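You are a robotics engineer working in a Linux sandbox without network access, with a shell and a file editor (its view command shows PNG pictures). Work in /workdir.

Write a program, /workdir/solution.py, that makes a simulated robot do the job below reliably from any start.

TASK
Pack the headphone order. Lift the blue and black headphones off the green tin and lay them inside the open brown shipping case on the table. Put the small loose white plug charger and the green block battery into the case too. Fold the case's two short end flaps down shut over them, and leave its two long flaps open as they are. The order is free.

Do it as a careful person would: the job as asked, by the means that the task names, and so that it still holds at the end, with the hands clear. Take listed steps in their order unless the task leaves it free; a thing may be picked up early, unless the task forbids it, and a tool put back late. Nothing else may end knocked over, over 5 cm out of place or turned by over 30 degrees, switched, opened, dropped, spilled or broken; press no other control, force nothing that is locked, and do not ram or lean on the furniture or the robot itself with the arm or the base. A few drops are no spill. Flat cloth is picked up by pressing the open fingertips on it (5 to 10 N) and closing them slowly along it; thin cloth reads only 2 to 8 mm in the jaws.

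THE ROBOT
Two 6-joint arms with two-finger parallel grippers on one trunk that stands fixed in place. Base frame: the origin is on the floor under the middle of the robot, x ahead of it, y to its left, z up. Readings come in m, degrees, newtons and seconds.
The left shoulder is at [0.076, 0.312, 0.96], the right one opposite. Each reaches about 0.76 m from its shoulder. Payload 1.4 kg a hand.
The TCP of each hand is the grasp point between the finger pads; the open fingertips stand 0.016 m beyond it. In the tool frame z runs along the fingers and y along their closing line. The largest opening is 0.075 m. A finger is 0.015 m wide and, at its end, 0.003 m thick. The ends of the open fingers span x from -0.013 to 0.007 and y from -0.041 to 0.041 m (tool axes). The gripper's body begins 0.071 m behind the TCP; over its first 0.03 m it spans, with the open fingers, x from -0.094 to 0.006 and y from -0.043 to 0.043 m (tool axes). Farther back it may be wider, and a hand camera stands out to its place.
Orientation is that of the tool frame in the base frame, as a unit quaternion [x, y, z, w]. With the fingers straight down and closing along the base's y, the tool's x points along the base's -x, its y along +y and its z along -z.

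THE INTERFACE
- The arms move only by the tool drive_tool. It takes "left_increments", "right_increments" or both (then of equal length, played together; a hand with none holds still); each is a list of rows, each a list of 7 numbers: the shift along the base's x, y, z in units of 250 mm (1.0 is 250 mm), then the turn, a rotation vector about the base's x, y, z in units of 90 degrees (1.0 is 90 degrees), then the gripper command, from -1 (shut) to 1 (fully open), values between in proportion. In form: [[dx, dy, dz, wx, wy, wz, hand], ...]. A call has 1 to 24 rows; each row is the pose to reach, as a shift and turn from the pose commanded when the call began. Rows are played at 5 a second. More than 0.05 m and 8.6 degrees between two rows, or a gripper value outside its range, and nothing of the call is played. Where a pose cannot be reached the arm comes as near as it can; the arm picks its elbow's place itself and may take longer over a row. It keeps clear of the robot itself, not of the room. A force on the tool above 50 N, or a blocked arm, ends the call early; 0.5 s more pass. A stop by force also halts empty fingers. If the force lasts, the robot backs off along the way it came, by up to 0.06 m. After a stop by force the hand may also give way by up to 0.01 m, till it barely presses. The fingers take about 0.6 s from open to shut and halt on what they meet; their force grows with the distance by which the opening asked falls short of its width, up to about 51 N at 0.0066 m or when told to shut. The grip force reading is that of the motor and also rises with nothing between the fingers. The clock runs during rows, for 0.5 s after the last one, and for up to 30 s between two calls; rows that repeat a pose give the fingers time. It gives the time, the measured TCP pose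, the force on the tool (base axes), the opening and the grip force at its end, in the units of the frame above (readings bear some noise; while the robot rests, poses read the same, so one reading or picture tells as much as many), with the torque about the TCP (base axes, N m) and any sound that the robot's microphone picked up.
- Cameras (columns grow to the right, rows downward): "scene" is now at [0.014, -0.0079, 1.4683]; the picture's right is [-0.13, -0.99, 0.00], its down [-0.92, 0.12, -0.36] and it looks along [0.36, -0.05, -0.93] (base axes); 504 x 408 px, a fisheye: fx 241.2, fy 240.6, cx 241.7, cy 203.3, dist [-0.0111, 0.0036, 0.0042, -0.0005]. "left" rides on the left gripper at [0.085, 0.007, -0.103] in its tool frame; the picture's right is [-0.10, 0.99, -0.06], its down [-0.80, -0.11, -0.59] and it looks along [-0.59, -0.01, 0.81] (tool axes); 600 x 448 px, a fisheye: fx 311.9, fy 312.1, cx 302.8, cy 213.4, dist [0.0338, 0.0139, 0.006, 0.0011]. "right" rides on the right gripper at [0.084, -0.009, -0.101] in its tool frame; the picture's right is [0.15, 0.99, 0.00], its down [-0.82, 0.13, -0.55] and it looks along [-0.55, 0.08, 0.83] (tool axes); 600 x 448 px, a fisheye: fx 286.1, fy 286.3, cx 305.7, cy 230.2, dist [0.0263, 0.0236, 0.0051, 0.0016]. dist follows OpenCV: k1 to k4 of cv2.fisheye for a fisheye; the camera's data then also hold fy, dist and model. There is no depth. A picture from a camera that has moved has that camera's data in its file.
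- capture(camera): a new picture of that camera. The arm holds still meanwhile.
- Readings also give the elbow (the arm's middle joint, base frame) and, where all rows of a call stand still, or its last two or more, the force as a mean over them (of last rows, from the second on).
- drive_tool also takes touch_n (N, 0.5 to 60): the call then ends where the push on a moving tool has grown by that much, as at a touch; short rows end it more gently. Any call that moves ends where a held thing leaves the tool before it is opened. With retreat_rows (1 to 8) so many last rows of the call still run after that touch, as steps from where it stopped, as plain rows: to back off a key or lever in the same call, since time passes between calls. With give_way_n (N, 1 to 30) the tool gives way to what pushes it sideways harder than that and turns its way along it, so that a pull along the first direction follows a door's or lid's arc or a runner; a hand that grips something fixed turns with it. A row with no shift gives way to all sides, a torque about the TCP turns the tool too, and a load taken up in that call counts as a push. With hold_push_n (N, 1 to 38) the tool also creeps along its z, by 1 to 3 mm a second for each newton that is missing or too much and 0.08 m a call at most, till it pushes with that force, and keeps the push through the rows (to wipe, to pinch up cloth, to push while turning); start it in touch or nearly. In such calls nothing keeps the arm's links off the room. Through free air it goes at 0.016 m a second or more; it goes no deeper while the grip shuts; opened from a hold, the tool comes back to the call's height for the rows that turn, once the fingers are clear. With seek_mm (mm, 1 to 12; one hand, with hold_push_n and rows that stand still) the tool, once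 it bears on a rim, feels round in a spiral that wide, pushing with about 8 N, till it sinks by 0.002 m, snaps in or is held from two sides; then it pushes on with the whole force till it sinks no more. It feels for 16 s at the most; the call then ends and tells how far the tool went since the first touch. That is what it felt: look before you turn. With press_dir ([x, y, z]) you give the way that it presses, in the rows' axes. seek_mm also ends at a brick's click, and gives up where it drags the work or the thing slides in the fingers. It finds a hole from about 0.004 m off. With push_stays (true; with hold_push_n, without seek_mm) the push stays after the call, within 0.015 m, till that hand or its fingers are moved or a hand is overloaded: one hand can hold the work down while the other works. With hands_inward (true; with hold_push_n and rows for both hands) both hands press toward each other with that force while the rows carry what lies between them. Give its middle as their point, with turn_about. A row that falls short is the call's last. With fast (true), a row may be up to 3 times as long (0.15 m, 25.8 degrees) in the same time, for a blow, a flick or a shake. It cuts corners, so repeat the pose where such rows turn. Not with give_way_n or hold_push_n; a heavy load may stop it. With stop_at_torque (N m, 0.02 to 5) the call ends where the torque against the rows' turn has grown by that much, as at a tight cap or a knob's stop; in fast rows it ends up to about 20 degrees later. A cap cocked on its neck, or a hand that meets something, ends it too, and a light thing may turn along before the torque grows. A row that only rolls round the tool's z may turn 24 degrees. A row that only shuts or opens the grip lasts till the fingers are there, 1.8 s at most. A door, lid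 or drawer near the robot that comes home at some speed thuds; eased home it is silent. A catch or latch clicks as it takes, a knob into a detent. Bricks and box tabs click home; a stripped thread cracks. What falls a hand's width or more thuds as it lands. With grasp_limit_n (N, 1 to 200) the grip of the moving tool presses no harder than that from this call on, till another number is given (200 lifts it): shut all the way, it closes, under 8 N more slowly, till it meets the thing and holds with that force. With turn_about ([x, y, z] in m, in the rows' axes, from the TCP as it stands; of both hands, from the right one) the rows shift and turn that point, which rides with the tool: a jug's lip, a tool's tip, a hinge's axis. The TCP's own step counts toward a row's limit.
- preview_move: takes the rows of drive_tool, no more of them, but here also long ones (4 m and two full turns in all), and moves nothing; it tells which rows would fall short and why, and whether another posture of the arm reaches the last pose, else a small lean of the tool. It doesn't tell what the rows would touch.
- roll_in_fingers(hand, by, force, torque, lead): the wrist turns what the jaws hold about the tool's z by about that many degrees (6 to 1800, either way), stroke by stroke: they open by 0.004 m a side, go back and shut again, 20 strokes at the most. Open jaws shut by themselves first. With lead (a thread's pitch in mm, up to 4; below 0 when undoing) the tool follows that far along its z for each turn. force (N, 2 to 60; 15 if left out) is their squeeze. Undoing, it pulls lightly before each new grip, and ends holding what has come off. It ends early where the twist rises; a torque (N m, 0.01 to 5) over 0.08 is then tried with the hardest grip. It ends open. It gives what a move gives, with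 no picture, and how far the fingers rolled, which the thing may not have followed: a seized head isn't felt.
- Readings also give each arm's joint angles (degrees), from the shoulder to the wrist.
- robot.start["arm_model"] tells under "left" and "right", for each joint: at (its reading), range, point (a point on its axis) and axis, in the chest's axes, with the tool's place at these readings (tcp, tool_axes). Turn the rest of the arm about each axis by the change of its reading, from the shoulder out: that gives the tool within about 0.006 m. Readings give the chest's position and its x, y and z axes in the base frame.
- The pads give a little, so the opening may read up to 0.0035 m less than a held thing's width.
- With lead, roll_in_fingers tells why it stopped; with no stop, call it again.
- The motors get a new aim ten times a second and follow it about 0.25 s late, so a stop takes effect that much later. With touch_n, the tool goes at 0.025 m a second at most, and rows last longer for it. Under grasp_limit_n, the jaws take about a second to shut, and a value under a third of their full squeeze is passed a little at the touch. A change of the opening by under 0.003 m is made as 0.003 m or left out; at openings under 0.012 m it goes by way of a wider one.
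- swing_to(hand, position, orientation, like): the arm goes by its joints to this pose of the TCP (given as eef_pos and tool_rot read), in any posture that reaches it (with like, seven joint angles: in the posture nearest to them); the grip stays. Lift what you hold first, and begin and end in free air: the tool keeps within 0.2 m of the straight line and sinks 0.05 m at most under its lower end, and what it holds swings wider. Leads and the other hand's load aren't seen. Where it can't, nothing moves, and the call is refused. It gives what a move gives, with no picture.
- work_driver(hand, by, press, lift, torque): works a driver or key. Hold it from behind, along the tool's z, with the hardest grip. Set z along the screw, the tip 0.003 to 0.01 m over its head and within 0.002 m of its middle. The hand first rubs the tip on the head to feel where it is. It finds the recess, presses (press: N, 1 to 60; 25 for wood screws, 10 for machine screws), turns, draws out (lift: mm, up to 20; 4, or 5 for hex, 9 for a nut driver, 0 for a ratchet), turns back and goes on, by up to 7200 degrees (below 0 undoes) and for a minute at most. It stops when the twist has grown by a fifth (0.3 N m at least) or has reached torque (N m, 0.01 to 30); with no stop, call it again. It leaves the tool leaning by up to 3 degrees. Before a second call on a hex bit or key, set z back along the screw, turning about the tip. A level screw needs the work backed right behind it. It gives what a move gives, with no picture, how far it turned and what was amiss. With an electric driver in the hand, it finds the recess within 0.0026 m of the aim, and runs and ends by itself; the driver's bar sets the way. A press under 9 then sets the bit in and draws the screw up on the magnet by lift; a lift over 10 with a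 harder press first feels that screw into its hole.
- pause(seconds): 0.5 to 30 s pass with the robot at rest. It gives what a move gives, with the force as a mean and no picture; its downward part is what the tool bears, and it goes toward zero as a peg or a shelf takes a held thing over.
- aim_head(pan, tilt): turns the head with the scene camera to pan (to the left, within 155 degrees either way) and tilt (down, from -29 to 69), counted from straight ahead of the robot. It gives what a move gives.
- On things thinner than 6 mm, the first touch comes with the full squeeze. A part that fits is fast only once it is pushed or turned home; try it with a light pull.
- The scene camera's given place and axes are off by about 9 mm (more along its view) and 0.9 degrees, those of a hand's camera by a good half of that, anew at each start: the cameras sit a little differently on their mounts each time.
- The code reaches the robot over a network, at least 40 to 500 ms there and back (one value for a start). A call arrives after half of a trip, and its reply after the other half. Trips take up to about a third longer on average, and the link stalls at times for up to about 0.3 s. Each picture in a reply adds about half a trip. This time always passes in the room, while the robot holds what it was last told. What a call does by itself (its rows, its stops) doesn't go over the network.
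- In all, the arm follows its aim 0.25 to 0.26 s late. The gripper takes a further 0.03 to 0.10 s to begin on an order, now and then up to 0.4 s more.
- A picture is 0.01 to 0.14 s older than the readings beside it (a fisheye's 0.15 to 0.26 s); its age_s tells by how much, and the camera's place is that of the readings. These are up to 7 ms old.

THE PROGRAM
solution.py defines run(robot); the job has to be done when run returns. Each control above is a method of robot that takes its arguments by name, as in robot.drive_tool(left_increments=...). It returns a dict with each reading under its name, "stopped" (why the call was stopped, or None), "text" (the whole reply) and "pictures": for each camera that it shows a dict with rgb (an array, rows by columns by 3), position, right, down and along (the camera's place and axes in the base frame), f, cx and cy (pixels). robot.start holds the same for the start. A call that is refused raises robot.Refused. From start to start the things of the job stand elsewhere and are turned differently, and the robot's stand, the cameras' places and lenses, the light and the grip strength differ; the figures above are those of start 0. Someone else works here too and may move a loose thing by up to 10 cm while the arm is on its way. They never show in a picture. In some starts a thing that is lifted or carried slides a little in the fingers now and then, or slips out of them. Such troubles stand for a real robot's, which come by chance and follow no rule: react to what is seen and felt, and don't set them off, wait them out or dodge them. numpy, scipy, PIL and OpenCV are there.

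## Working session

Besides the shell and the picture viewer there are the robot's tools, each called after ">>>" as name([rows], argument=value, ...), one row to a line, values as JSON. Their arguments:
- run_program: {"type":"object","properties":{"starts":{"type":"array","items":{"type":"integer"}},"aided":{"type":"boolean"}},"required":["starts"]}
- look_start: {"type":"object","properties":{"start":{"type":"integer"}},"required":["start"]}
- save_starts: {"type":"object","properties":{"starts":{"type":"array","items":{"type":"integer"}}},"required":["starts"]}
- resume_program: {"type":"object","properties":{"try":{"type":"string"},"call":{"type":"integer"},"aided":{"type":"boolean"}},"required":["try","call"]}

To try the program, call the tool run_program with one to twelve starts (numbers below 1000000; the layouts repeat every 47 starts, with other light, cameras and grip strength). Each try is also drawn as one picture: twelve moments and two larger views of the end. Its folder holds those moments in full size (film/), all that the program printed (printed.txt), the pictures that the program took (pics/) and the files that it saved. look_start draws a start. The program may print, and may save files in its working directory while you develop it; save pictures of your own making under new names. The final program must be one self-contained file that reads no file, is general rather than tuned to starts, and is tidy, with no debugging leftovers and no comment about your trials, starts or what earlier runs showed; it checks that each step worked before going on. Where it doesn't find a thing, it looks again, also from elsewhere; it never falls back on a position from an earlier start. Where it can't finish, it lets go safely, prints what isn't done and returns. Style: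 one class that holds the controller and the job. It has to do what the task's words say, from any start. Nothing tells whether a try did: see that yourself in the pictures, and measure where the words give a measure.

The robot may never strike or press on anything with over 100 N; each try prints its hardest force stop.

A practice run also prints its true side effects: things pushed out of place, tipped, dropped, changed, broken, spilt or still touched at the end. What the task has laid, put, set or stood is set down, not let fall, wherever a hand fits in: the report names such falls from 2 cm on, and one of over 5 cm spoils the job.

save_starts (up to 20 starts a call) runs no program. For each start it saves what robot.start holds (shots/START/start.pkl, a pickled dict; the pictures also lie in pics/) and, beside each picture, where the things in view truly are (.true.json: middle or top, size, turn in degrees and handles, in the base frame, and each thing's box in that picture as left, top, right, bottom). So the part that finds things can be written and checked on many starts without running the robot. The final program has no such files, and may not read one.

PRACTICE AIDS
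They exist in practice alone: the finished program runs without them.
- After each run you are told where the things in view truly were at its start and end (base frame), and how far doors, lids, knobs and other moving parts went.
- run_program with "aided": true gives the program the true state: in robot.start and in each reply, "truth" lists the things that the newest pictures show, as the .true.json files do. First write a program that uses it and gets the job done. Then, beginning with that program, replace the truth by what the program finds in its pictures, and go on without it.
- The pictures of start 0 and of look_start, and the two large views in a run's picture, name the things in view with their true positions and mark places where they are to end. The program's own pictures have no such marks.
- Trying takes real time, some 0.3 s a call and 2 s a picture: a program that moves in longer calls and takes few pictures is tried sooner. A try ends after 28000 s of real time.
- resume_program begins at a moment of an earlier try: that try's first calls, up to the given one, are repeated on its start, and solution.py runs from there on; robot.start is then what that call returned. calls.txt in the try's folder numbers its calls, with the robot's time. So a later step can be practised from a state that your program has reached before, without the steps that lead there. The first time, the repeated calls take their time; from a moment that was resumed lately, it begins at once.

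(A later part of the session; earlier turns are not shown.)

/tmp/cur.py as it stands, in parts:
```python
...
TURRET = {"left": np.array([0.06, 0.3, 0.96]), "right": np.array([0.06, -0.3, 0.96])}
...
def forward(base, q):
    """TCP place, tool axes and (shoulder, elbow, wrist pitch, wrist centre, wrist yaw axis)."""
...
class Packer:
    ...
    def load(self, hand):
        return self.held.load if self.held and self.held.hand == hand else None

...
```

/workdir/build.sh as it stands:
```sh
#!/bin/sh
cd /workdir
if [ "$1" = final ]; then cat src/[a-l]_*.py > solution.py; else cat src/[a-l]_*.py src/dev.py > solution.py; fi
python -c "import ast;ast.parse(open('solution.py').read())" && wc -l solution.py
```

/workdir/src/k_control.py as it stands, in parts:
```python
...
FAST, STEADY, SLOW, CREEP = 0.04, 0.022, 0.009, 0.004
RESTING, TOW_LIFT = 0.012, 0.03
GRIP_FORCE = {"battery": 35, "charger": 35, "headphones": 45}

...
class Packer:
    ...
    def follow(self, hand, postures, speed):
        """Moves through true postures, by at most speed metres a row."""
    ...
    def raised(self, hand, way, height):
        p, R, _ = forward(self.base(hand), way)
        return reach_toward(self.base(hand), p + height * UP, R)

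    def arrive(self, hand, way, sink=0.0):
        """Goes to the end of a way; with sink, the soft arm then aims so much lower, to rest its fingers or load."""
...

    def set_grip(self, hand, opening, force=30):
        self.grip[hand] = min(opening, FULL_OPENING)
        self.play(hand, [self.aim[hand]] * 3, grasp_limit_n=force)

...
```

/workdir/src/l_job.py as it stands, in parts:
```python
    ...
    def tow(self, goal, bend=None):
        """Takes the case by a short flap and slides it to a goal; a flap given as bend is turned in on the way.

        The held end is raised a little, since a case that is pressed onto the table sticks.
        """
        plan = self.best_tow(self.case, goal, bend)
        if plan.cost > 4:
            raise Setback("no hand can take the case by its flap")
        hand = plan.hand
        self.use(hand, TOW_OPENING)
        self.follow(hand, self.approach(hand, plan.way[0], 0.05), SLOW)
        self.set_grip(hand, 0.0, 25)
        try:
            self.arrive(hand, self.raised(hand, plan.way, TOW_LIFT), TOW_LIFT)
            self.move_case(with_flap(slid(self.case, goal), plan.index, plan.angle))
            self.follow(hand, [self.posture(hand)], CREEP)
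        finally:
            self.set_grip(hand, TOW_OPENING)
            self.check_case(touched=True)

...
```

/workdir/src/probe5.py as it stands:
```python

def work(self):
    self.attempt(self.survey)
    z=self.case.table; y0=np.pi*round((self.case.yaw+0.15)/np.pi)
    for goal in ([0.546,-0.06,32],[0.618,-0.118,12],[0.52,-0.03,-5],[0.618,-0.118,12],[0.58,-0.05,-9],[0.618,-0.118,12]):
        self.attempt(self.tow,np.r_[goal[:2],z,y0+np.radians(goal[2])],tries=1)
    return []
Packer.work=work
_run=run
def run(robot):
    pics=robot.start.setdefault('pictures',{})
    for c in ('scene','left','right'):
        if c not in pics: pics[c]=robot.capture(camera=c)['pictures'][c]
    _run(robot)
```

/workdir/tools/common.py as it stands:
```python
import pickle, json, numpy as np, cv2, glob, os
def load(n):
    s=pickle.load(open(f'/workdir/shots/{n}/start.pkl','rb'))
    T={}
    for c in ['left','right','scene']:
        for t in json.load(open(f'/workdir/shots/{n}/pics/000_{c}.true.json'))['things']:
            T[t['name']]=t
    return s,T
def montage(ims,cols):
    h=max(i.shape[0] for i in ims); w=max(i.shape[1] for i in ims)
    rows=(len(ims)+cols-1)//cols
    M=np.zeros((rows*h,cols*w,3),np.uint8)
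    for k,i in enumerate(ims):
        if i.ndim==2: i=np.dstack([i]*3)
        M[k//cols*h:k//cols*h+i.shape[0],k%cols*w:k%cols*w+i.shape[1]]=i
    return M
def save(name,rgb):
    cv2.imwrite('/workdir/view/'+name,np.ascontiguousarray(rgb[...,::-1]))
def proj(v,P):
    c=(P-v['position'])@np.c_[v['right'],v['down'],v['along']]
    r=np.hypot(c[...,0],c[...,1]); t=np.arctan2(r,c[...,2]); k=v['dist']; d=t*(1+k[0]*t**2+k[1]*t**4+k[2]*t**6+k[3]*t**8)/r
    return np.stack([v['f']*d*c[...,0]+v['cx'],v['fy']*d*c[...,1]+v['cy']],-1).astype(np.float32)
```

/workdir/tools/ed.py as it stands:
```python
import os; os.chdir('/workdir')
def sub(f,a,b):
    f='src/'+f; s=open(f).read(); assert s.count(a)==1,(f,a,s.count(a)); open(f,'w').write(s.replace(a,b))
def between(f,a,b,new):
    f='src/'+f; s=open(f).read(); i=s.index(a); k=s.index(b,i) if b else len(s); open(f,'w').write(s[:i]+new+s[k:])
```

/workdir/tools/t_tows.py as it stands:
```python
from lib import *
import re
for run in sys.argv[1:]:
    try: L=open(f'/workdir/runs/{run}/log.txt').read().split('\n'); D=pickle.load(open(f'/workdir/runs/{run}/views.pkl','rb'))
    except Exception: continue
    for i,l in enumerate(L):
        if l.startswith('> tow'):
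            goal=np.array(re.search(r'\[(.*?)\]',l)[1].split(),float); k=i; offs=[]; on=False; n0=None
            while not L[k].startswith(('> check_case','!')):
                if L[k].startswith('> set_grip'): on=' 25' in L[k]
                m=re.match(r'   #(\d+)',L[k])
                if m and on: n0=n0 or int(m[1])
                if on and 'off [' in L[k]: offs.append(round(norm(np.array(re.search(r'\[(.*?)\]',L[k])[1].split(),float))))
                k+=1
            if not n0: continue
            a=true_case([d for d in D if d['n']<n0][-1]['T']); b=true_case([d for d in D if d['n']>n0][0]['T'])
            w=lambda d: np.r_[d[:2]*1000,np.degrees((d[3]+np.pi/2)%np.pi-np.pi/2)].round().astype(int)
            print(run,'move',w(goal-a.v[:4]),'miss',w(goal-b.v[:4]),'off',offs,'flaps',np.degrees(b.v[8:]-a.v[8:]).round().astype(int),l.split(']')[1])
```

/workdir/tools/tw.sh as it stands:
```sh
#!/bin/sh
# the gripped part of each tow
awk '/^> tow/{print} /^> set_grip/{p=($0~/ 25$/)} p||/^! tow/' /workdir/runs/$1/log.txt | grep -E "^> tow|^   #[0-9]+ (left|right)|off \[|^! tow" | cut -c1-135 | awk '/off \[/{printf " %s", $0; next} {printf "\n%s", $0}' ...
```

```bash
cd /workdir; cat src/a_kin.py; cat src/d_shapes.py; sed -n 1,110p src/c_case.py
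```

```text
"""Packs the headphones, the charger and the battery into the shipping case and folds its end flaps shut.

The head and hand cameras find the case, the table and the things, and are calibrated on the case's edges.
Grips, places and paths are planned with a model of the arms. Where the case is out of reach or in the way,
it is slid by an end flap and slid back afterwards. Each step is checked by the grip's width or by a picture.
"""
import re
from types import SimpleNamespace as Rec

import cv2
import numpy as np
from scipy import ndimage, optimize
from scipy.sparse import csgraph
from scipy.spatial.transform import Rotation

UP = np.array([0.0, 0.0, 1.0])
HANDS = ("left", "right")

# ---------------------------------------------------------------- arm kinematics
# Joints: turret, shoulder, elbow, wrist pitch, wrist yaw, roll (radians).
TURRET = {"left": np.array([0.06, 0.3, 0.96]), "right": np.array([0.06, -0.3, 0.96])}
SHOULDER, UPPER_ARM, WRIST_LINK = 0.02, 0.264, 0.074
FOREARM, FOREARM_BEND = np.hypot(0.245, 0.06), np.arctan2(0.06, 0.245)
WRIST_TO_TCP = np.array([0.044, 0.0, 0.1663])
JOINT_LOW = np.radians([-140, -83, 29, -83, -83, -113])
JOINT_HIGH = np.radians([140, 113, 166, 83, 83, 113])
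JOINT_RESERVE = np.radians(3)
FULL_OPENING = 0.075


def unit(v):
    v = np.asarray(v, float)
    return v / np.maximum(np.linalg.norm(v, axis=-1, keepdims=True), 1e-12)


def norm(v):
    return np.linalg.norm(v, axis=-1)


def turn(rotvec):
    return Rotation.from_rotvec(rotvec).as_matrix()


def rotvec(matrix):
    return Rotation.from_matrix(matrix).as_rotvec()


def heading(angle):
    angle = np.asarray(angle, float)
    return np.stack([np.cos(angle), np.sin(angle), 0 * angle], -1)


def yaw_matrix(angle):
    c, s = np.cos(angle), np.sin(angle)
    return np.array([[c, -s, 0], [s, c, 0], [0, 0, 1.0]])


def forward(base, q):
    """TCP place, tool axes and (shoulder, elbow, wrist pitch, wrist centre, wrist yaw axis)."""
    q = np.asarray(q, float)
    out, side = heading(q[..., 0]), heading(q[..., 0] + np.pi / 2)

    def along(angle):
        return np.sin(angle)[..., None] * out + np.cos(angle)[..., None] * UP

    shoulder = base + SHOULDER * out
    elbow = shoulder + UPPER_ARM * along(q[..., 1])
    wrist = elbow + FOREARM * along(q[..., 1] + q[..., 2] - FOREARM_BEND)
    pitch = q[..., 1] + q[..., 2] + q[..., 3]
    centre = wrist + WRIST_LINK * along(pitch)
    axis = along(pitch + np.pi / 2)
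    z = np.cos(q[..., 4:5]) * along(pitch) + np.sin(q[..., 4:5]) * side
    x = np.cos(q[..., 5:6]) * axis + np.sin(q[..., 5:6]) * np.cross(z, axis)
    R = np.stack([x, np.cross(z, x), z], -1)
    return centre + R @ WRIST_TO_TCP, R, (shoulder, elbow, wrist, centre, axis)


def apart(a, b):
    """The distance between the TCP's places in two postures."""
    return norm(np.subtract(*forward(0, [a, b])[0]))


def inverse(base, p, R):
    """Joints for TCP poses, and the room left to the nearest joint end (below 0: out of reach)."""
    w = p - R @ WRIST_TO_TCP - base
    q0 = np.arctan2(w[..., 1], w[..., 0])
    out, side = heading(q0), heading(q0 + np.pi / 2)
    x, z = R[..., 0], R[..., 2]
    q4 = np.arcsin(np.clip((z * side).sum(-1), -1, 1))
    pitch = (np.arctan2((z * out).sum(-1), z[..., 2]) + 0.5) % (2 * np.pi) - 0.5
    r = np.hypot(w[..., 0], w[..., 1]) - SHOULDER - WRIST_LINK * np.sin(pitch)
    h = w[..., 2] - WRIST_LINK * np.cos(pitch)
    cosine = (r * r + h * h - UPPER_ARM ** 2 - FOREARM ** 2) / (2 * UPPER_ARM * FOREARM)
    bend = np.arccos(np.clip(cosine, -1, 1))
    q1 = np.arctan2(r, h) - np.arctan2(FOREARM * np.sin(bend), UPPER_ARM + FOREARM * np.cos(bend))
    q2 = bend + FOREARM_BEND
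    axis = np.cos(pitch)[..., None] * out - np.sin(pitch)[..., None] * UP
    q5 = np.arctan2((x * np.cross(z, axis)).sum(-1), (x * axis).sum(-1))
    q = np.stack([q0, q1, q2, pitch - q1 - q2, q4, q5], -1)
    room = np.minimum(q - JOINT_LOW, JOINT_HIGH - q).min(-1) - np.maximum(cosine - 1, 0)
    return q, room


def reach_toward(base, p, R):
    """Joints for a row of TCP places, with the tool turned as little as their reach asks for."""
    turns = np.stack(np.meshgrid(*[np.linspace(-0.24, 0.24, 9)] * 3), -1).reshape(-1, 3)
    q, room = inverse(base, p[:, None], turn(turns) @ R[:, None])
    return q[np.arange(len(p)), np.argmin(norm(turns) - 20 * np.minimum(room, 0), 1)].clip(JOINT_LOW, JOINT_HIGH)


# ---------------------------------------------------------------- the things to be packed
# Headphones of size 1 lying on a level: x points to the band, z is the height over the level.
CUP, CUP_HALF, CUP_TOE = np.array([-0.046, 0.0585, 0.034]), np.array([0.037, 0.015, 0.0335]), 0.05
BAND = np.array([[-0.008, 0.069, 0.028], [0.014, 0.069, 0.024], [0.036, 0.062, 0.021],
                 [0.055, 0.048, 0.018], [0.069, 0.027, 0.015], [0.075, 0.0, 0.014]])
TIN_HALF = np.array([0.066, 0.066, 0.0252])
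MIRROR = np.array([1, -1, 1])
PRONGS = np.array([0.0095, 0.0115, 0.002])


def make_headphones(v):
    """Headphones from (x, y, level, yaw, size), with their boxes, balls and places to grip."""
    foot, yaw, size, axes = np.array(v[:3]), v[3], v[4], yaw_matrix(v[3])
    thing = Rec(name="headphones", v=np.array(v), middle=foot + UP * 0.03 * size, radius=0.09 * size,
                boxes=[], grips=[])
    ring = heading(np.arange(8) * np.pi / 4)[:, [0, 2, 1]] * (CUP_HALF - CUP_HALF[1])
    half = np.vstack([np.c_[CUP + ring, np.full(8, CUP_HALF[1])], np.c_[BAND, np.linspace(0.008, 0.013, 6)]])
    balls = np.vstack([half, half[:-1] * [1, -1, 1, 1]]) * size
    thing.balls = np.c_[foot + balls[:, :3] @ axes.T, balls[:, 3]]
    for side in (1, -1):
        cup, band = (foot + size * (part * [1, side, 1]) @ axes.T for part in (CUP, BAND[[0, 2, 4]]))
        thing.boxes.append((cup, yaw_matrix(yaw + side * CUP_TOE), size * CUP_HALF * [0.92, 1, 0.95]))
        for a, b in zip(band, band[1:]):
            along = yaw_matrix(np.arctan2(b[1] - a[1], b[0] - a[0]))
            thing.boxes.append(((a + b) / 2, along, (norm(b - a) / 2, 0.005, 0.012)))
        thing.grips.append(Rec(point=cup + size * (0.004 * axes[:, 0] + 0.002 * UP), width=0.031 * size,
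                               across=yaw + side * CUP_TOE + np.pi / 2, slide=0.010, rise=0.010, cost=0))
    thing.boxes.append((foot + size * axes @ BAND[-1], axes, size * np.array([0.007, 0.027, 0.014])))
    return thing


def make_block(name, v):
    """The battery, or the charger with its prongs ahead, from (x, y, level, yaw, length, width, height)."""
    axes, half = yaw_matrix(v[3]), np.array(v[4:7]) / 2
    middle, point = (np.array(v[:3]) + UP * height for height in (half[2], max(0.018, 1.2 * half[2])))
    boxes, balls = [(middle, axes, half)], CORNERS * (half - 0.004)
    grips = [Rec(point=point, width=v[4 + k], across=v[3] + k * np.pi / 2, slide=0.2 * half[1 - k], rise=0.005, cost=0)
             for k in (0, 1)]
    if name == "charger":
        prongs, diagonal = np.array([half[0] + PRONGS[0], 0, 0]), np.arctan2(half[1], half[0])
        boxes.append((middle + axes @ prongs, axes, PRONGS))
        balls = np.vstack([balls, prongs + CORNERS[4::2] * (PRONGS - 0.002)])
        grips[:1] = [Rec(point=point, width=1.9 * norm(half[:2]), across=v[3] + side * diagonal, slide=0.003,
                         rise=0.005, cost=6) for side in (1, -1)]
    return Rec(name=name, v=np.array(v), middle=middle, radius=norm(half), boxes=boxes, grips=grips,
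               balls=np.c_[middle + balls @ axes.T, np.full(len(balls), 0.004)])


def make_thing(name, v):
    return make_headphones(v) if name == "headphones" else make_block(name, v)


def carried(thing, case, moved):
    """A thing as it lies after the case has been moved."""
    if not within(case, thing.middle):
        return thing
    foot = moved.foot + moved.axes @ case.axes.T @ (thing.v[:3] - case.foot)
    return make_thing(thing.name, np.r_[foot, thing.v[3] + moved.yaw - case.yaw, thing.v[4:]])


def tin_box(headphones):
    half = TIN_HALF * headphones.v[4]
    return headphones.v[:3] - UP * half[2], yaw_matrix(headphones.v[3]), half


# ---------------------------------------------------------------- pictures
FINGER_HULL = np.array([[0.004, 0, 0.016], [0.004, 0.004, 0.016], [0.004, 0.031, -0.048],
                        [0.004, 0.031, -0.062], [0.004, 0, -0.062], [-0.09, 0, -0.055], [-0.09, 0.02, -0.07]])
CORNERS = np.array([[x, y, z] for x in (-1, 1) for y in (-1, 1) for z in (-1, 1)], float)


def ramp(x, low, high):
    return np.clip((x - low) / (high - low), 0, 1)


def sample(image, pixels):
    """Bilinear values of an image at pixels of any shape; 0 outside of it."""
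    flat = np.asarray(pixels, np.float32).reshape(-1, 2)
    grid = np.zeros((len(flat) // 1024 + 1, 1024, 2), np.float32)
    grid.reshape(-1, 2)[:len(flat)] = flat
    values = cv2.remap(image, grid, None, cv2.INTER_LINEAR).reshape((-1,) + image.shape[2:])
    return values[:len(flat)].reshape(np.shape(pixels)[:-1] + image.shape[2:])


def fill_hull(mask, pixels, value=1):
    hull = cv2.convexHull(np.round(np.reshape(pixels, (-1, 2)) * 8).astype(np.int32))
    return cv2.fillConvexPoly(mask, hull, value, shift=3)


def disc(radius):
    return cv2.getStructuringElement(cv2.MORPH_ELLIPSE, (2 * int(radius) + 1,) * 2)


def free_sight(lens, mount=None, opening=FULL_OPENING, margin=8):
    """1 where a picture shows the room: within the lens's circle and beside the hand's own fingers."""
    cols, rows = lens.size
    blocked = np.ones((rows, cols), np.uint8)
    cv2.circle(blocked, tuple(int(c) for c in lens.centre), int((1.1 if mount is None else 1.2) * lens.f[0]), 0, -1)
    if mount is not None:
        finger = FINGER_HULL + [0, opening / 2, 0]
        for part in (finger, finger * [1, -1, 1], CORNERS * [0.05, 0.05, 0.02] + [-0.044, 0, -0.08]):
            fill_hull(blocked, project(mount, (part[:, None] + part) / 2))
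    return 1 - cv2.dilate(blocked, disc(margin)).astype(np.float32)


def colour_cast(rgb):
    """Logarithm of the colour of a picture's brightest parts, which are white or grey."""
    pixels = cv2.blur(rgb, (5, 5))[::3, ::3].reshape(-1, 3) + 4.0
    pixels = pixels[pixels.max(1) < 254]
    pixels = pixels[pixels[:, 1] >= np.percentile(pixels[:, 1], 90)]
    return np.median(np.log(pixels / pixels[:, 1:2]), 0)


def develop(view, cast):
    """Adds the white-balanced picture and its colour classes to a view."""
    view.colour = ((view.rgb + 4.0) / np.exp(cast)).astype(np.float32)
    view.grey = view.colour.mean(2)
    logs = np.log(cv2.GaussianBlur(view.colour, (0, 0), 1.0))
    view.red, view.blue = logs[..., 0] - logs[..., 1], logs[..., 2] - logs[..., 1]
    view.brown = ramp(view.red - view.blue, 0.10, 0.24) * ramp(view.red, 0.01, 0.07) * ramp(view.red, 0.7, 0.5)


def solve(residuals, x, scale, rounds=2):
    """Gauss-Newton steps; residuals(x) gives robustly weighted and plain residuals, in deviations."""
    x = np.array(x, float)
    for _ in range(rounds):
        robust, plain = residuals(x)
        weight = np.r_[1 / np.sqrt(1 + (robust / 0.6) ** 2), np.ones(len(plain))]
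        r = np.r_[robust, plain]
        J = np.column_stack([np.concatenate(residuals(x + d)) - r for d in np.diag(scale) * 1e-3]) * 1e3
        J *= weight[:, None]
        x -= scale * np.linalg.solve(J.T @ J + 1e-3 * np.eye(len(x)), J.T @ (r * weight))
    return x


def edge_frames(view, points, directions):
    """Pixels of edge points, with the edge's tangent and normal in the picture."""
    pixels = project(view, points)
    tangent = unit(project(view, points + 0.001 * directions) - pixels)
    return pixels, tangent, tangent[..., ::-1] * [1, -1]


def profiles(image, pixels, tangent, normal, offsets, width=2.0):
    """Picture values across edges, averaged over a short way along them."""
    line = pixels[:, None] + offsets[:, None] * normal[:, None]
    return sum(sample(image, line + t * width * tangent[:, None]) for t in (-1, -0.5, 0, 0.5, 1)) / 5


def peaks(score, offsets):
    """Place (to a part of a step) and height of each row's highest value."""
    best = score[:, 1:-1].argmax(1) + 1
    a, b, c = (score[np.arange(len(score)), best + k] for k in (-1, 0, 1))
    part = np.clip((a - c) / np.minimum(2 * (a - 2 * b + c), -1e-9), -0.5, 0.5)
    return offsets[best] + part * (offsets[1] - offsets[0]), b


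TIP_OUTLINE = np.array([[-0.030, 0.0375, -0.014], [-0.006, 0.0375, 0.016], [0.004, 0.0375, 0.016],
                        [0.004, 0.0405, 0.016], [0.004, 0.0485, -0.012]])
TIP_POINTS = np.array([[0.004, 0.039, 0.016], [0.004, -0.039, 0.016]])


def find_fingertips(mount, pictures):
    """Pixels of the two open fingertips, from the mean of a hand camera's pictures."""
    mean = cv2.GaussianBlur(np.mean([np.log(p.mean(2) + 10) for p in pictures], 0).astype(np.float32), (0, 0), 0.8)
    shifts = np.stack(np.meshgrid(np.arange(-30, 31.0), np.arange(-30, 31.0)), -1).reshape(-1, 1, 2)
    t = np.linspace(0.05, 0.95, 10)[:, None, None]
    tips = []
    for side, tip in zip((1, -1), TIP_POINTS):
        outline = TIP_OUTLINE * [1, side, 1]
        span = np.diff(outline, axis=0)
        pixels, _, normal = edge_frames(mount, outline[:-1] + t * span, unit(span))
        pixels, normal = pixels.reshape(-1, 2) + shifts, 1.5 * side * normal.reshape(-1, 2)
        score = np.tanh(3 * (sample(mean, pixels + normal) - sample(mean, pixels - normal))).mean(1)
```

```bash
cd /workdir; for r in 035_start209 036_start209 037_start209; do (cd tools; python t_tows.py $r); done; sh tools/tw.sh 037_start209; ls runs/037_start209 runs/037_start209/film | head -40
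```

```text
036_start209 move [-36  -4  41] miss [-5 38  7] off [21, 20, 16, 15, 4] flaps [-10   2   0   0] 
036_start209 move [ 67 -20 -13] miss [ 68 -20 -13] off [48, 45, 1] flaps [-8  0  0  0] 
036_start209 move [-30  68 -30] miss [-2 -4 -1] off [17, 13, 6, 6, 1] flaps [0 0 0 1] 
036_start209 move [ 96 -92  16] miss [ 97 -65   6] off [] flaps [-51   0   0   3] 
037_start209 move [-36  -4  41] miss [ 1 37  6] off [21, 20, 16, 18, 2] flaps [-11   0   0   0] 
037_start209 move [ 73 -21 -14] miss [ 46 -27  -6] off [41, 34, 3] flaps [-5  0  0  0] 
037_start209 move [-52  61 -23] miss [11 13  1] off [13, 7, 6, 11, 2] flaps [-1  3  0  0] 
037_start209 move [109 -75  18] miss [ 87 -35   3] off [] flaps [-62   0   0   1] 
037_start209 move [ 49  33 -18] miss [19 -8  0] off [9, 7, 11, 12, 9] flaps [16  1  0  2] 
037_start209 move [ 57 -76  21] miss [ 53 -10  -1] off [32, 36, 3] flaps [24  0  0  1] 

> tow [ 0.546 -0.06 0.728 0.559]
 #37 right 3 t 524.7 [0.395, -0.0307, 0.867] F [-1.3, -1.0, 2.1] open 0.0022 24.8 
 #38 right 21 t 529.5 [0.3832, -0.1769, 0.8863] F [4.1, 1.5, -3.4] open 0.0026 25.3 off [ -6. -14. -15.]
 #39 right 2 t 530.6 [0.384, -0.1769, 0.8885] F [-0.2, -1.8, -4.4] open 0.0026 26.2 off [ -5. -14. -13.]
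 #40 right 2 t 531.8 [0.3857, -0.1757, 0.8926] F [3.6, -0.9, -1.8] open 0.0026 25.9 off [ -4. -13. -8.]
 #41 right 8 t 534.0 [0.3827, -0.1802, 0.8724] F [-6.7, -8.5, 11.0] open 0.0026 25.8 off [ -7. -17. 1.]
 #42 right 11 t 536.9 [0.3818, -0.1825, 0.8712] F [2.0, -0.5, -2.0] open 0.0022 25.1 off [-1. -2. -1.]
> tow [ 0.618 -0.118 0.728 0.209]
 #55 right 3 t 563.4 [0.38, -0.1792, 0.8708] F [0.3, -1.1, -0.2] open 0.0022 25.0 
 #56 right 10 t 566.1 [0.4045, -0.1521, 0.8786] F [-5.9, -1.1, 0.4] open 0.0026 25.9 off [-32. 8. -25.]
 #57 right 8 t 568.4 [0.4049, -0.1504, 0.8755] F [-17.6, -4.0, 21.7] open 0.0026 26.3 off [-32. 10. 2.]
 #58 right 9 t 571.0 [0.4018, -0.1498, 0.8744] F [-1.3, -0.1, 4.7] open 0.0022 25.5 off [-3. 1. -1.]
> tow [ 0.52 -0.03 0.728 -0.087]
 #70 right 3 t 596.9 [0.4018, -0.1519, 0.8775] F [-1.4, -1.0, 0.7] open 0.0022 25.1 
 #71 right 20 t 601.6 [0.3384, -0.0249, 0.8999] F [-1.6, -6.4, -3.3] open 0.0022 25.0 off [ -6. -3. -11.]
 #72 right 1 t 602.5 [0.3401, -0.0234, 0.9052] F [-0.3, -2.5, -1.3] open 0.0022 25.2 off [-4. -2. -6.]
 #73 right 1 t 603.4 [0.3404, -0.0234, 0.9063] F [0.4, -2.3, -2.4] open 0.0022 24.8 off [-4. -2. -4.]
 #74 right 8 t 605.6 [0.3358, -0.0252, 0.8877] F [-3.7, 0.0, 4.4] open 0.0026 25.4 off [-8. -3. 7.]
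 #75 right 5 t 607.3 [0.3346, -0.0259, 0.887] F [-0.6, 1.4, 1.3] open 0.0022 25.5 off [-1. -1. -1.]
> tow [ 0.618 -0.118 0.728 0.209]
 #87 right 3 t 633.6 [0.3334, -0.032, 0.8832] F [-0.9, -0.3, 0.7] open 0.0022 24.3 
 #88 right 22 t 639.2 [0.3799, -0.1213, 0.8947] F [-19.5, 8.6, 13.8] open 0.0035 24.4 
! tow the right arm fell short
> tow [ 0.58 -0.05 0.728 -0.157]
 #103 left 3 t 670.4 [0.4365, -0.0917, 0.9224] F [-5.3, 3.7, -0.9] open 0.0022 24.9 
 #104 left 15 t 674.2 [0.4621, -0.0216, 0.9511] F [-10.8, 5.5, -4.0] open 0.0022 24.8 off [6. 6. 1.]
 #105 left 1 t 675.1 [0.4603, -0.0245, 0.9526] F [3.0, -1.2, -2.4] open 0.0022 24.8 off [5. 4. 3.]
 #106 left 1 t 676.0 [0.4619, -0.0264, 0.9584] F [-15.9, 9.4, -6.6] open 0.0026 25.4 off [7. 2. 8.]
 #107 left 8 t 678.2 [0.4507, -0.0241, 0.9294] F [6.9, -2.8, 2.7] open 0.0022 24.8 off [-5. 4. 10.]
 #108 left 4 t 679.7 [0.4553, -0.0206, 0.9369] F [-6.1, 3.3, -4.8] open 0.0022 24.8 off [5. 3. 7.]
> tow [ 0.618 -0.118 0.728 0.209]
 #121 right 3 t 707.8 [0.4322, -0.0551, 0.8898] F [2.3, 0.8, 0.6] open 0.0022 25.1 
 #122 right 18 t 712.1 [0.4507, -0.1732, 0.9143] F [2.4, 2.9, 0.6] open 0.0026 26.4 off [-29. 5. -13.]
 #123 right 8 t 714.4 [0.4439, -0.1739, 0.8935] F [5.2, 3.1, 6.1] open 0.0026 25.6 off [-36. 4. -4.]
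 #124 right 10 t 717.1 [0.441, -0.1735, 0.8935] F [-3.1, 1.0, 1.3] open 0.0022 25.5 off [-3. 0. -0.]
runs/037_start209:
calls.txt
film
film.png
joints.pkl
log.txt
pics
printed.txt
solution.py
views.pkl

runs/037_start209/film:
00_433s.png
01_448s.png
02_472s.png
03_516s.png
04_549s.png
05_555s.png
06_589s.png
07_618s.png
08_649s.png
09_691s.png
10_698s.png
11_729s.png
```

```bash
cd /workdir/tools; python t_tows.py $(ls ../runs | grep -E "^0(2[0-9]|3[0-2])_") 2>&1 | cut -c1-150 | awk '{print}' | wc -l; python t_tows.py $(ls ../runs | grep -E "^0(2[3-9]|3[0-2])_") 2>&1 | cut -c1-150 | sed -E 's/ +/ /g' | tail -80
```

```text
78
023_start46 move [-63 71 -25] miss [0 0 0] off [3, 0] flaps [3 0 0 0] 
023_start46 move [73 84 23] miss [-6 2 1] off [2, 0] flaps [6 0 0 0] 
023_start46 move [ -25 -157 32] miss [-5 -3 -1] off [4, 3, 1] flaps [-5 0 0 0] 
023_start46 move [ -7 2 -28] miss [3 2 0] off [7, 5, 5, 2] flaps [0 0 0 0] 
023_start60 move [-18 -16 -28] miss [0 3 0] off [7, 5, 2, 1] flaps [0 0 1 0] 
023_start60 move [ 9 66 -1] miss [ 9 15 0] off [6, 5, 2, 0] flaps [0 0 0 0] 
023_start60 move [ 22 -29 27] miss [1 4 1] off [1, 0] flaps [0 0 2 0] 
023_start93 move [-22 25 -28] miss [ 5 -20 -4] off [4, 4, 4, 2] flaps [3 2 1 0] 
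023_start93 move [ 42 108 22] miss [-6 10 3] off [18, 1, 1] flaps [3 3 2 0] 
023_start93 move [ -21 -157 32] miss [ -5 -26 3] off [22, 17, 14, 3] flaps [3 3 5 4] 
023_start93 move [ -3 -14 -24] miss [ 24 -30 -7] off [11, 10, 9, 3] flaps [0 2 0 2] 
023_start93 move [ 39 -44 -10] miss [ 37 -44 -9] off [19, 18, 18, 2] flaps [2 0 0 1] 
023_start93 move [ 42 -50 -10] miss [ 36 -51 -9] off [25, 24, 23, 3] flaps [4 0 0 3] 
024_start63 move [-50 76 15] miss [10 5 1] off [4, 2, 1] flaps [ 0 0 -2 0] 
024_start63 move [ 65 -74 -14] miss [ 4 -2 1] off [4, 2, 1] flaps [ 0 0 -1 0] 
024_start65 move [-70 95 -23] miss [-2 1 0] off [7, 4, 1, 0] flaps [ 0 0 -1 0] 
024_start65 move [ 65 -98 23] miss [-4 -4 0] off [12, 5, 3, 2] flaps [0 0 1 1] 
024_start67 move [-20 -16 -28] miss [-6 -1 -2] off [4, 1, 1] flaps [-3 0 0 0] 
024_start67 move [11 19 26] miss [-5 11 3] off [3, 1, 0] flaps [1 0 0 0] 
024_start68 move [-138 61 19] miss [0 1 0] off [5, 2, 0] flaps [-17 0 0 0] 
024_start68 move [140 -60 -19] miss [ 7 -6 -2] off [9, 6, 4, 1] flaps [1 0 0 0] 
025_start70 move [-18 34 -29] miss [-4 -9 -2] off [2, 0] flaps [0 0 0 0] 
025_start70 move [ 13 -50 27] miss [-1 -2 1] off [3, 0] flaps [1 0 0 0] 
026_start140 move [-58 71 -25] miss [4 9 1] off [6, 4, 2, 2] flaps [0 1 1 0] 
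026_start140 move [64 88 19] miss [ 1 10 1] off [17, 9, 4, 2] flaps [3 1 1 0] 
026_start140 move [ -5 -144 37] miss [ -4 -16 4] off [23, 13, 9, 2] flaps [ 3 4 2 10] 
026_start140 move [ 2 -13 -24] miss [ 32 -29 -8] off [11, 11, 9, 2] flaps [1 2 0 4] 
026_start140 move [ 50 -45 -12] miss [ 41 -38 -11] off [20, 14, 13, 2] flaps [-1 1 0 0] 
026_start140 move [ 40 -40 -11] miss [ 35 -36 -10] off [14, 13, 10, 2] flaps [3 1 0 0] 
026_start77 move [-20 89 -7] miss [-1 11 1] off [6, 3, 1] flaps [ 0 0 -4 0] 
026_start77 move [-32 -59 -18] miss [-3 -5 -1] off [3, 3, 1, 1] flaps [ 0 0 -1 0] 
026_start77 move [ 41 -26 25] miss [ 2 15 2] off [5, 5, 4, 1] flaps [ 0 0 -6 0] 
026_start78 move [-66 5 -25] miss [-7 0 0] off [3, 2, 1] flaps [0 0 1 0] 
026_start78 move [56 -6 26] miss [-6 8 2] off [5, 4, 4, 2] flaps [ 0 0 -3 0] 
026_start91 move [-25 14 -25] miss [-16 -10 -6] off [4, 4, 3, 1] flaps [2 2 0 1] 
026_start91 move [ 8 -22 18] miss [ 3 17 3] off [5, 4, 2, 0] flaps [1 2 0 2] 
026_start93 move [-40 43 25] miss [-9 7 3] off [6, 5, 3, 1] flaps [-2 0 1 0] 
026_start93 move [74 64 1] miss [4 2 0] off [11, 8, 5, 2] flaps [1 0 0 1] 
026_start93 move [ -37 -100 -22] miss [ 13 -29 -5] off [18, 12, 9, 4] flaps [5 6 0 0] 
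026_start93 move [ 19 -44 -8] miss [ 19 -36 -7] off [17, 15, 11, 2] flaps [3 0 0 0] 
030_start80 move [-19 35 -29] miss [-4 -9 -2] off [4, 2, 1] flaps [1 0 1 1] 
030_start80 move [ 15 -49 26] miss [-2 1 3] off [6, 5, 4, 2] flaps [0 1 0 1] 
030_start81 move [-52 42 -13] miss [-6 1 0] off [4, 2, 1] flaps [0 0 0 0] 
030_start81 move [ 44 -39 13] miss [-4 1 0] off [4, 2, 0] flaps [0 0 0 0] 
032_start162 move [-147 104 -11] miss [-8 -5 0] off [8, 3, 1] flaps [-17 0 0 0] 
032_start162 move [ 137 -110 10] miss [ -1 -18 -3] off [9, 5, 5, 1] flaps [1 0 0 0] 
032_start209 move [ 3 73 -11] miss [-3 15 3] off [16, 13, 6, 2] flaps [-5 0 0 0] 
032_start209 move [-102 45 -12] miss [-1 2 1] off [6, 3, 1, 1] flaps [0 0 0 0] 
032_start209 move [ 98 -101 27] miss [8 6 2] off [13, 8, 6, 2] flaps [1 0 0 0] 
```

```bash
cd /workdir/tools; cat > t_tj.py <<'E'
from lib import *
np.set_printoptions(precision=1,suppress=True,linewidth=200)
run=sys.argv[1]; ns=[int(x) for x in sys.argv[2:]]
J=pickle.load(open(f'/workdir/runs/{run}/joints.pkl','rb'))
for n,hand,aim0,q0,way,q1,F,held in J:
    if n in ns:
        p,R,_=forward(TURRET[hand],q1)
        print(n,hand,'aim',np.degrees(way[-1]),'err',np.degrees(q1-way[-1]),'z',(R[:,2]*10),'F',F)
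E
python t_tj.py 037_start209 37 38 55 56 57 58 70 71 87 88 121 122 123; sh tw.sh 026_start140 | tail -22; sh tw.sh 031_start209 | tail -22
```

```text
37 right aim [ 56.7  29.2 114.7   3.8 -43.4 -41.9] err [ 0.4 -0.7 -0.4  1.1  0.3  0.9] z [ 7.9 -0.4 -6.2] F [-1.3, -1.0, 2.1]
38 right aim [ 24.3  -8.  145.6   2.1  10.6 -96.2] err [ 0.2  0.5  0.7  0.8 -3.3  3.7] z [ 5.1  3.7 -7.8] F [4.1, 1.5, -3.4]
55 right aim [  8.9  -1.8 147.3  -4.1   9.1  76.4] err [ 0.4 -0.8  0.   0.9 -0.4  0.4] z [ 5.8  2.5 -7.7] F [0.3, -1.1, -0.2]
56 right aim [ 16.4   3.2 134.    3.4  -5.6  93. ] err [ 1.1 -0.3  1.   6.1  3.3 -2.2] z [ 5.3  1.2 -8.4] F [-5.9, -1.1, 0.4]
57 right aim [ 16.4   7.7 137.5  -4.5  -5.6  93. ] err [ 1.3 -4.7 -0.7 10.6  3.4 -2.5] z [ 5.5  1.3 -8.3] F [-17.6, -4.0, 21.7]
58 right aim [ 17.7   3.7 137.3   4.8  -2.4  90.2] err [ 0.  -1.  -0.   1.   0.6 -0.4] z [ 5.4  1.4 -8.3] F [-1.3, -0.1, 4.7]
70 right aim [ 29.9   3.6 136.4   5.2  -0.4 -81.4] err [ 0.2 -1.1  0.1  0.8  0.4  0.5] z [ 5.   2.9 -8.2] F [-1.4, -1.0, 0.7]
71 right aim [ 59.2  19.4 107.2  31.2 -29.3 -34.9] err [ 0.  -0.3  1.   0.5  1.6  1.7] z [ 5.6  0.4 -8.3] F [-1.6, -6.4, -3.3]
87 right aim [ 59.4  19.6 114.   25.1 -29.1 -33.8] err [ 0.6 -0.9 -0.2  0.5 -0.7  0.7] z [ 5.9  0.3 -8.1] F [-0.9, -0.3, 0.7]
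88 right aim [ 26.6   7.9 122.6  16.5  -1.9 -78.5] err [ 4.4 -3.1  0.  10.2 12.   8.7] z [ 2.8  3.7 -8.9] F [-19.5, 8.6, 13.8]
121 right aim [ 26.9  43.1  66.1  65.7  28.1 -50.9] err [ 0.2 -0.2  0.5 -0.1 -0.   0.8] z [-1.5  4.5 -8.8] F [2.3, 0.8, 0.6]
122 right aim [ 11.2  36.5  69.3  72.4  27.1 -91.5] err [1.1 0.5 1.1 5.4 1.3 1.6] z [-1.8  4.5 -8.8] F [2.4, 2.9, 0.6]
123 right aim [ 11.2  37.2  75.1  66.   27.1 -91.5] err [ 1.1 -0.3  0.5  7.6  1.6  1.5] z [-1.9  4.5 -8.7] F [5.2, 3.1, 6.1]
 #209 left 2 t 458.0 [0.5101, 0.1896, 1.0242] F [-6.4, 6.5, 0.1] open 0.0032 27.9 off [-12. 19. -3.]
 #210 left 2 t 459.0 [0.5156, 0.1814, 1.0253] F [-11.0, 8.3, -3.1] open 0.0032 28.5 off [-7. 11. -2.]
 #211 left 1 t 459.8 [0.5168, 0.1773, 1.0259] F [-2.2, 4.3, 0.2] open 0.003 27.2 off [-5. 7. -1.]
 #212 left 7 t 461.8 [0.5168, 0.1792, 1.0263] F [1.2, -0.2, -0.7] open 0.0029 26.0 off [-0. 2. 0.]
> tow [0.555 0.366 0.816 1.157]
 #252 left 3 t 543.4 [0.5161, 0.1832, 1.0191] F [5.1, -3.3, 2.1] open 0.0029 24.5 
 #253 left 11 t 546.1 [0.4386, 0.2157, 1.0203] F [3.4, -1.7, 0.3] open 0.0035 29.2 off [ 1. 10. -4.]
 #254 left 2 t 547.6 [0.436, 0.2156, 1.0213] F [4.7, -1.7, 0.7] open 0.004 26.0 off [-2. 10. -3.]
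 #255 left 1 t 548.4 [0.4354, 0.2143, 1.0218] F [3.9, 0.7, 1.1] open 0.004 26.2 off [-2. 8. -3.]
 #256 left 6 t 550.1 [0.435, 0.2161, 1.0212] F [-2.1, 0.5, -1.6] open 0.0034 22.0 off [-0. 2. -1.]
> tow [0.573 0.35 0.816 1.081]
 #268 left 3 t 572.1 [0.4276, 0.2184, 1.0224] F [3.6, -3.6, 2.8] open 0.0029 25.7 
 #269 left 5 t 574.2 [0.4284, 0.2159, 1.0221] F [-5.8, 0.6, 0.1] open 0.0045 28.9 off [-13. 15. -1.]
 #270 left 2 t 575.6 [0.4333, 0.2126, 1.0226] F [-6.0, 1.1, -1.0] open 0.0051 25.2 off [-8. 12. -1.]
 #271 left 1 t 576.4 [0.4339, 0.212, 1.0227] F [-7.2, 3.6, 0.1] open 0.005 25.5 off [-7. 11. -1.]
 #272 left 8 t 578.6 [0.4332, 0.2137, 1.023] F [4.4, -2.0, 1.5] open 0.0045 20.7 off [-1. 2. 0.]
> tow [0.572 0.348 0.816 1.067]
 #284 left 3 t 601.8 [0.4317, 0.215, 1.0223] F [3.3, -3.8, 0.7] open 0.0029 25.0 
 #285 left 5 t 603.9 [0.4311, 0.2092, 1.0211] F [0.4, -0.7, 1.8] open 0.0043 27.3 off [-6. 13. -1.]
 #286 left 2 t 604.8 [0.4317, 0.2083, 1.0214] F [-2.6, 2.6, 0.4] open 0.0046 29.4 off [-5. 12. -0.]
 #287 left 1 t 605.6 [0.4318, 0.205, 1.0211] F [-0.7, 2.0, 1.9] open 0.0046 28.9 off [-5. 9. -1.]
 #288 left 7 t 607.5 [0.4311, 0.2075, 1.0207] F [0.0, -0.5, -0.6] open 0.0038 24.9 off [-1. 2. -0.]
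awk: fatal: cannot open file `/workdir/runs/031_start209/log.txt' for reading: No such file or directory
```

View /workdir/runs/037_start209/film.png

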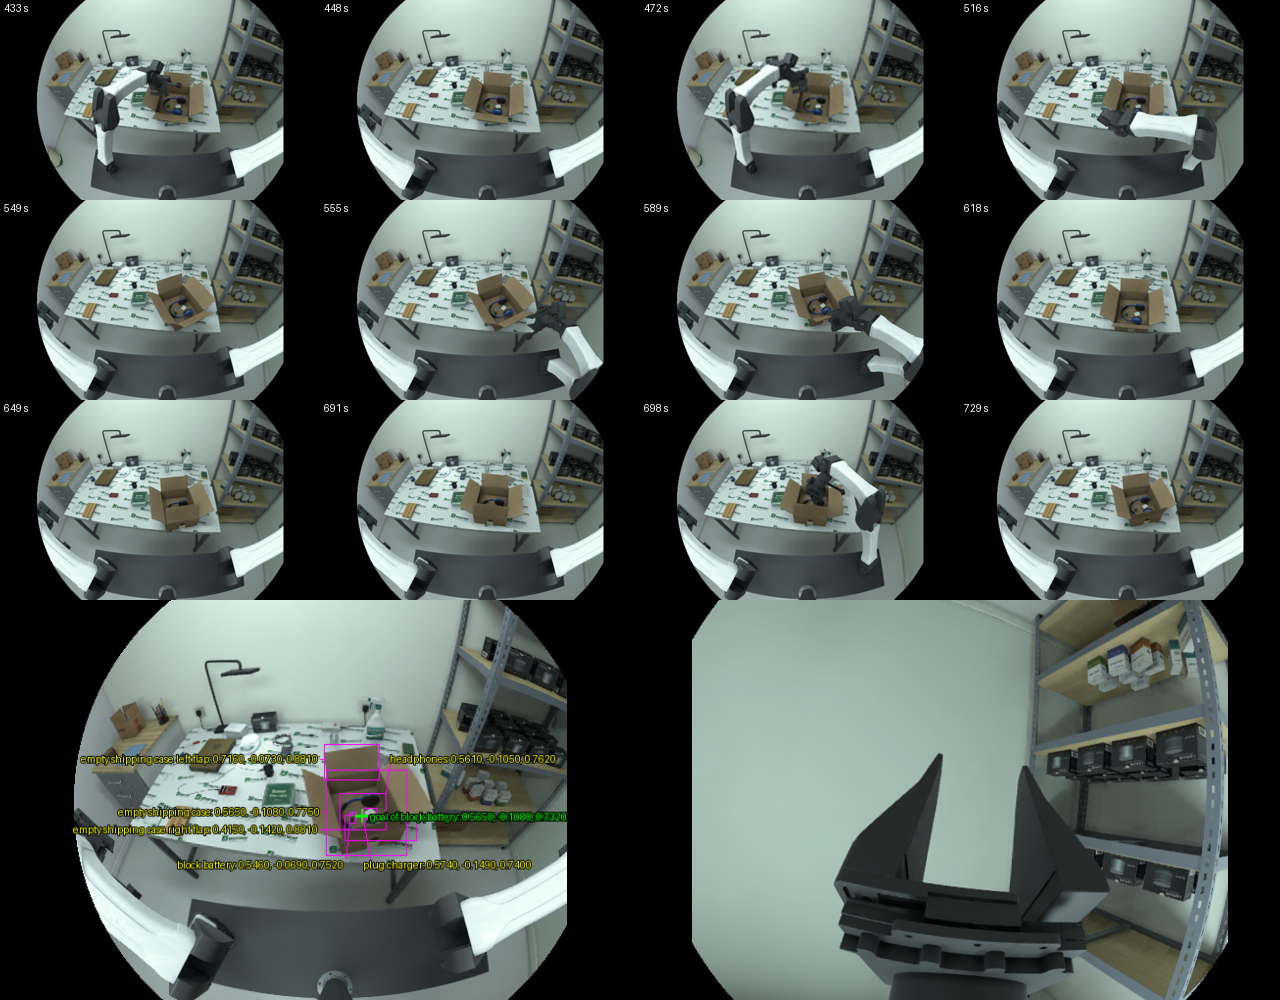

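```bash
cd /workdir; python - <<'E'
exec(open('/workdir/tools/ed.py').read())
sub('k_control.py','RESTING, TOW_LIFT = 0.012, 0.03\n','RESTING, TOW_LIFT = 0.012, 0.008\nWRIST_GIVE = np.array([0, 0, 0, 0.22, 0.22, 0.22])\n')
sub('k_control.py','''    def set_grip(self, hand, opening, force=30):''','''    def haul(self, hand, way):
        """Follows a way against a drag, aiming ahead by as much as the soft wrist gives."""
        in_free_air, ahead = self.trim[hand], 0
        for posture in np.vstack([way[1:], way[-1], way[-1]]):
            self.trim[hand] = in_free_air + ahead
            self.follow(hand, [posture], SLOW)
            ahead = np.clip(ahead + 0.8 * (posture - self.posture(hand)), -WRIST_GIVE, WRIST_GIVE)
        self.trim[hand] = in_free_air

    def set_grip(self, hand, opening, force=30):''')
sub('l_job.py','''            self.arrive(hand, self.raised(hand, plan.way, TOW_LIFT), TOW_LIFT)
''','''            self.haul(hand, self.raised(hand, plan.way, TOW_LIFT))
''')
sub('l_job.py','''            self.follow(hand, [self.posture(hand)], CREEP)
        finally:''','''            self.follow(hand, self.raised(hand, [self.posture(hand)], -TOW_LIFT / 2), CREEP)
        finally:''')
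E
./build.sh; cat src/probe5.py >> solution.py
```

```text
2161 solution.py
```

>>> resume_program(try="031_start209", call=182, aided=true)

```text
start 209: the program ran to its end; ended at 759 s after 182 calls; force stops 0; side effects: none; picture: runs/038_start209/film.png
truly, at the start (base frame, m): headphones middle [0.645, 0.224, 0.807], turned -89.0 degrees; case top [0.618, -0.118, 0.729], turned -168.0 degrees; plug charger middle [0.415, -0.267, 0.734], turned 123.0 degrees; empty shipping case middle [0.618, -0.118, 0.775], turned -168.0 degrees; block battery middle [0.398, -0.338, 0.746], turned 171.0 degrees; empty shipping case right flap middle [0.435, -0.158, 0.858], turned to 56.1 degrees (shut -90.0, open 60.0); empty shipping case left flap middle [0.769, -0.084, 0.881], turned to 15.0 degrees (shut -90.0, open 60.0); biscuit tin lid middle [0.644, 0.224, 0.767], turned -89.0 degrees; biscuit tin middle [0.644, 0.224, 0.747], turned -89.0 degrees; empty shipping case front flap middle [0.585, 0.031, 0.871], turned to 45.0 degrees (shut -90.0, open 60.0); empty shipping case back flap middle [0.651, -0.266, 0.87], turned to 45.1 degrees (shut -90.0, open 60.0); music player middle [0.711, 0.492, 0.73], turned -5.0 degrees; black speaker middle [0.813, 0.302, 0.748], turned -80.0 degrees
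truly, at the end (base frame, m): headphones middle [0.615, -0.101, 0.762], turned 11.0 degrees; case top [0.621, -0.107, 0.729], turned -165.0 degrees; plug charger middle [0.635, -0.146, 0.74], turned -48.0 degrees; empty shipping case middle [0.621, -0.107, 0.775], turned -165.0 degrees; block battery middle [0.601, -0.067, 0.752], turned -174.0 degrees; empty shipping case right flap middle [0.473, -0.147, 0.882], turned to 13.0 degrees (shut -90.0, open 60.0); empty shipping case left flap middle [0.772, -0.066, 0.881], turned to 16.7 degrees (shut -90.0, open 60.0)
truly, parts that move: empty shipping case right flap turns from -90 (shut) to 60 (open) degrees: 56.1 at the start, -9.9 to 56.1 on the way, 13 at the end; empty shipping case left flap turns from -90 (shut) to 60 (open) degrees: 15 at the start, 15 to 16.7 on the way, 16.7 at the end; empty shipping case front flap turns from -90 (shut) to 60 (open) degrees: 45 at the start, 44.9 to 47.8 on the way, 47.8 at the end; empty shipping case back flap turns from -90 (shut) to 60 (open) degrees: 45.1 at the start, 45.1 to 51.5 on the way, 51.5 at the end
Setback: stopped in row 4 (right hand): the held thing left the tool; the commanded pose is now the measured one.
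The order is packed and the end flaps are shut.
```

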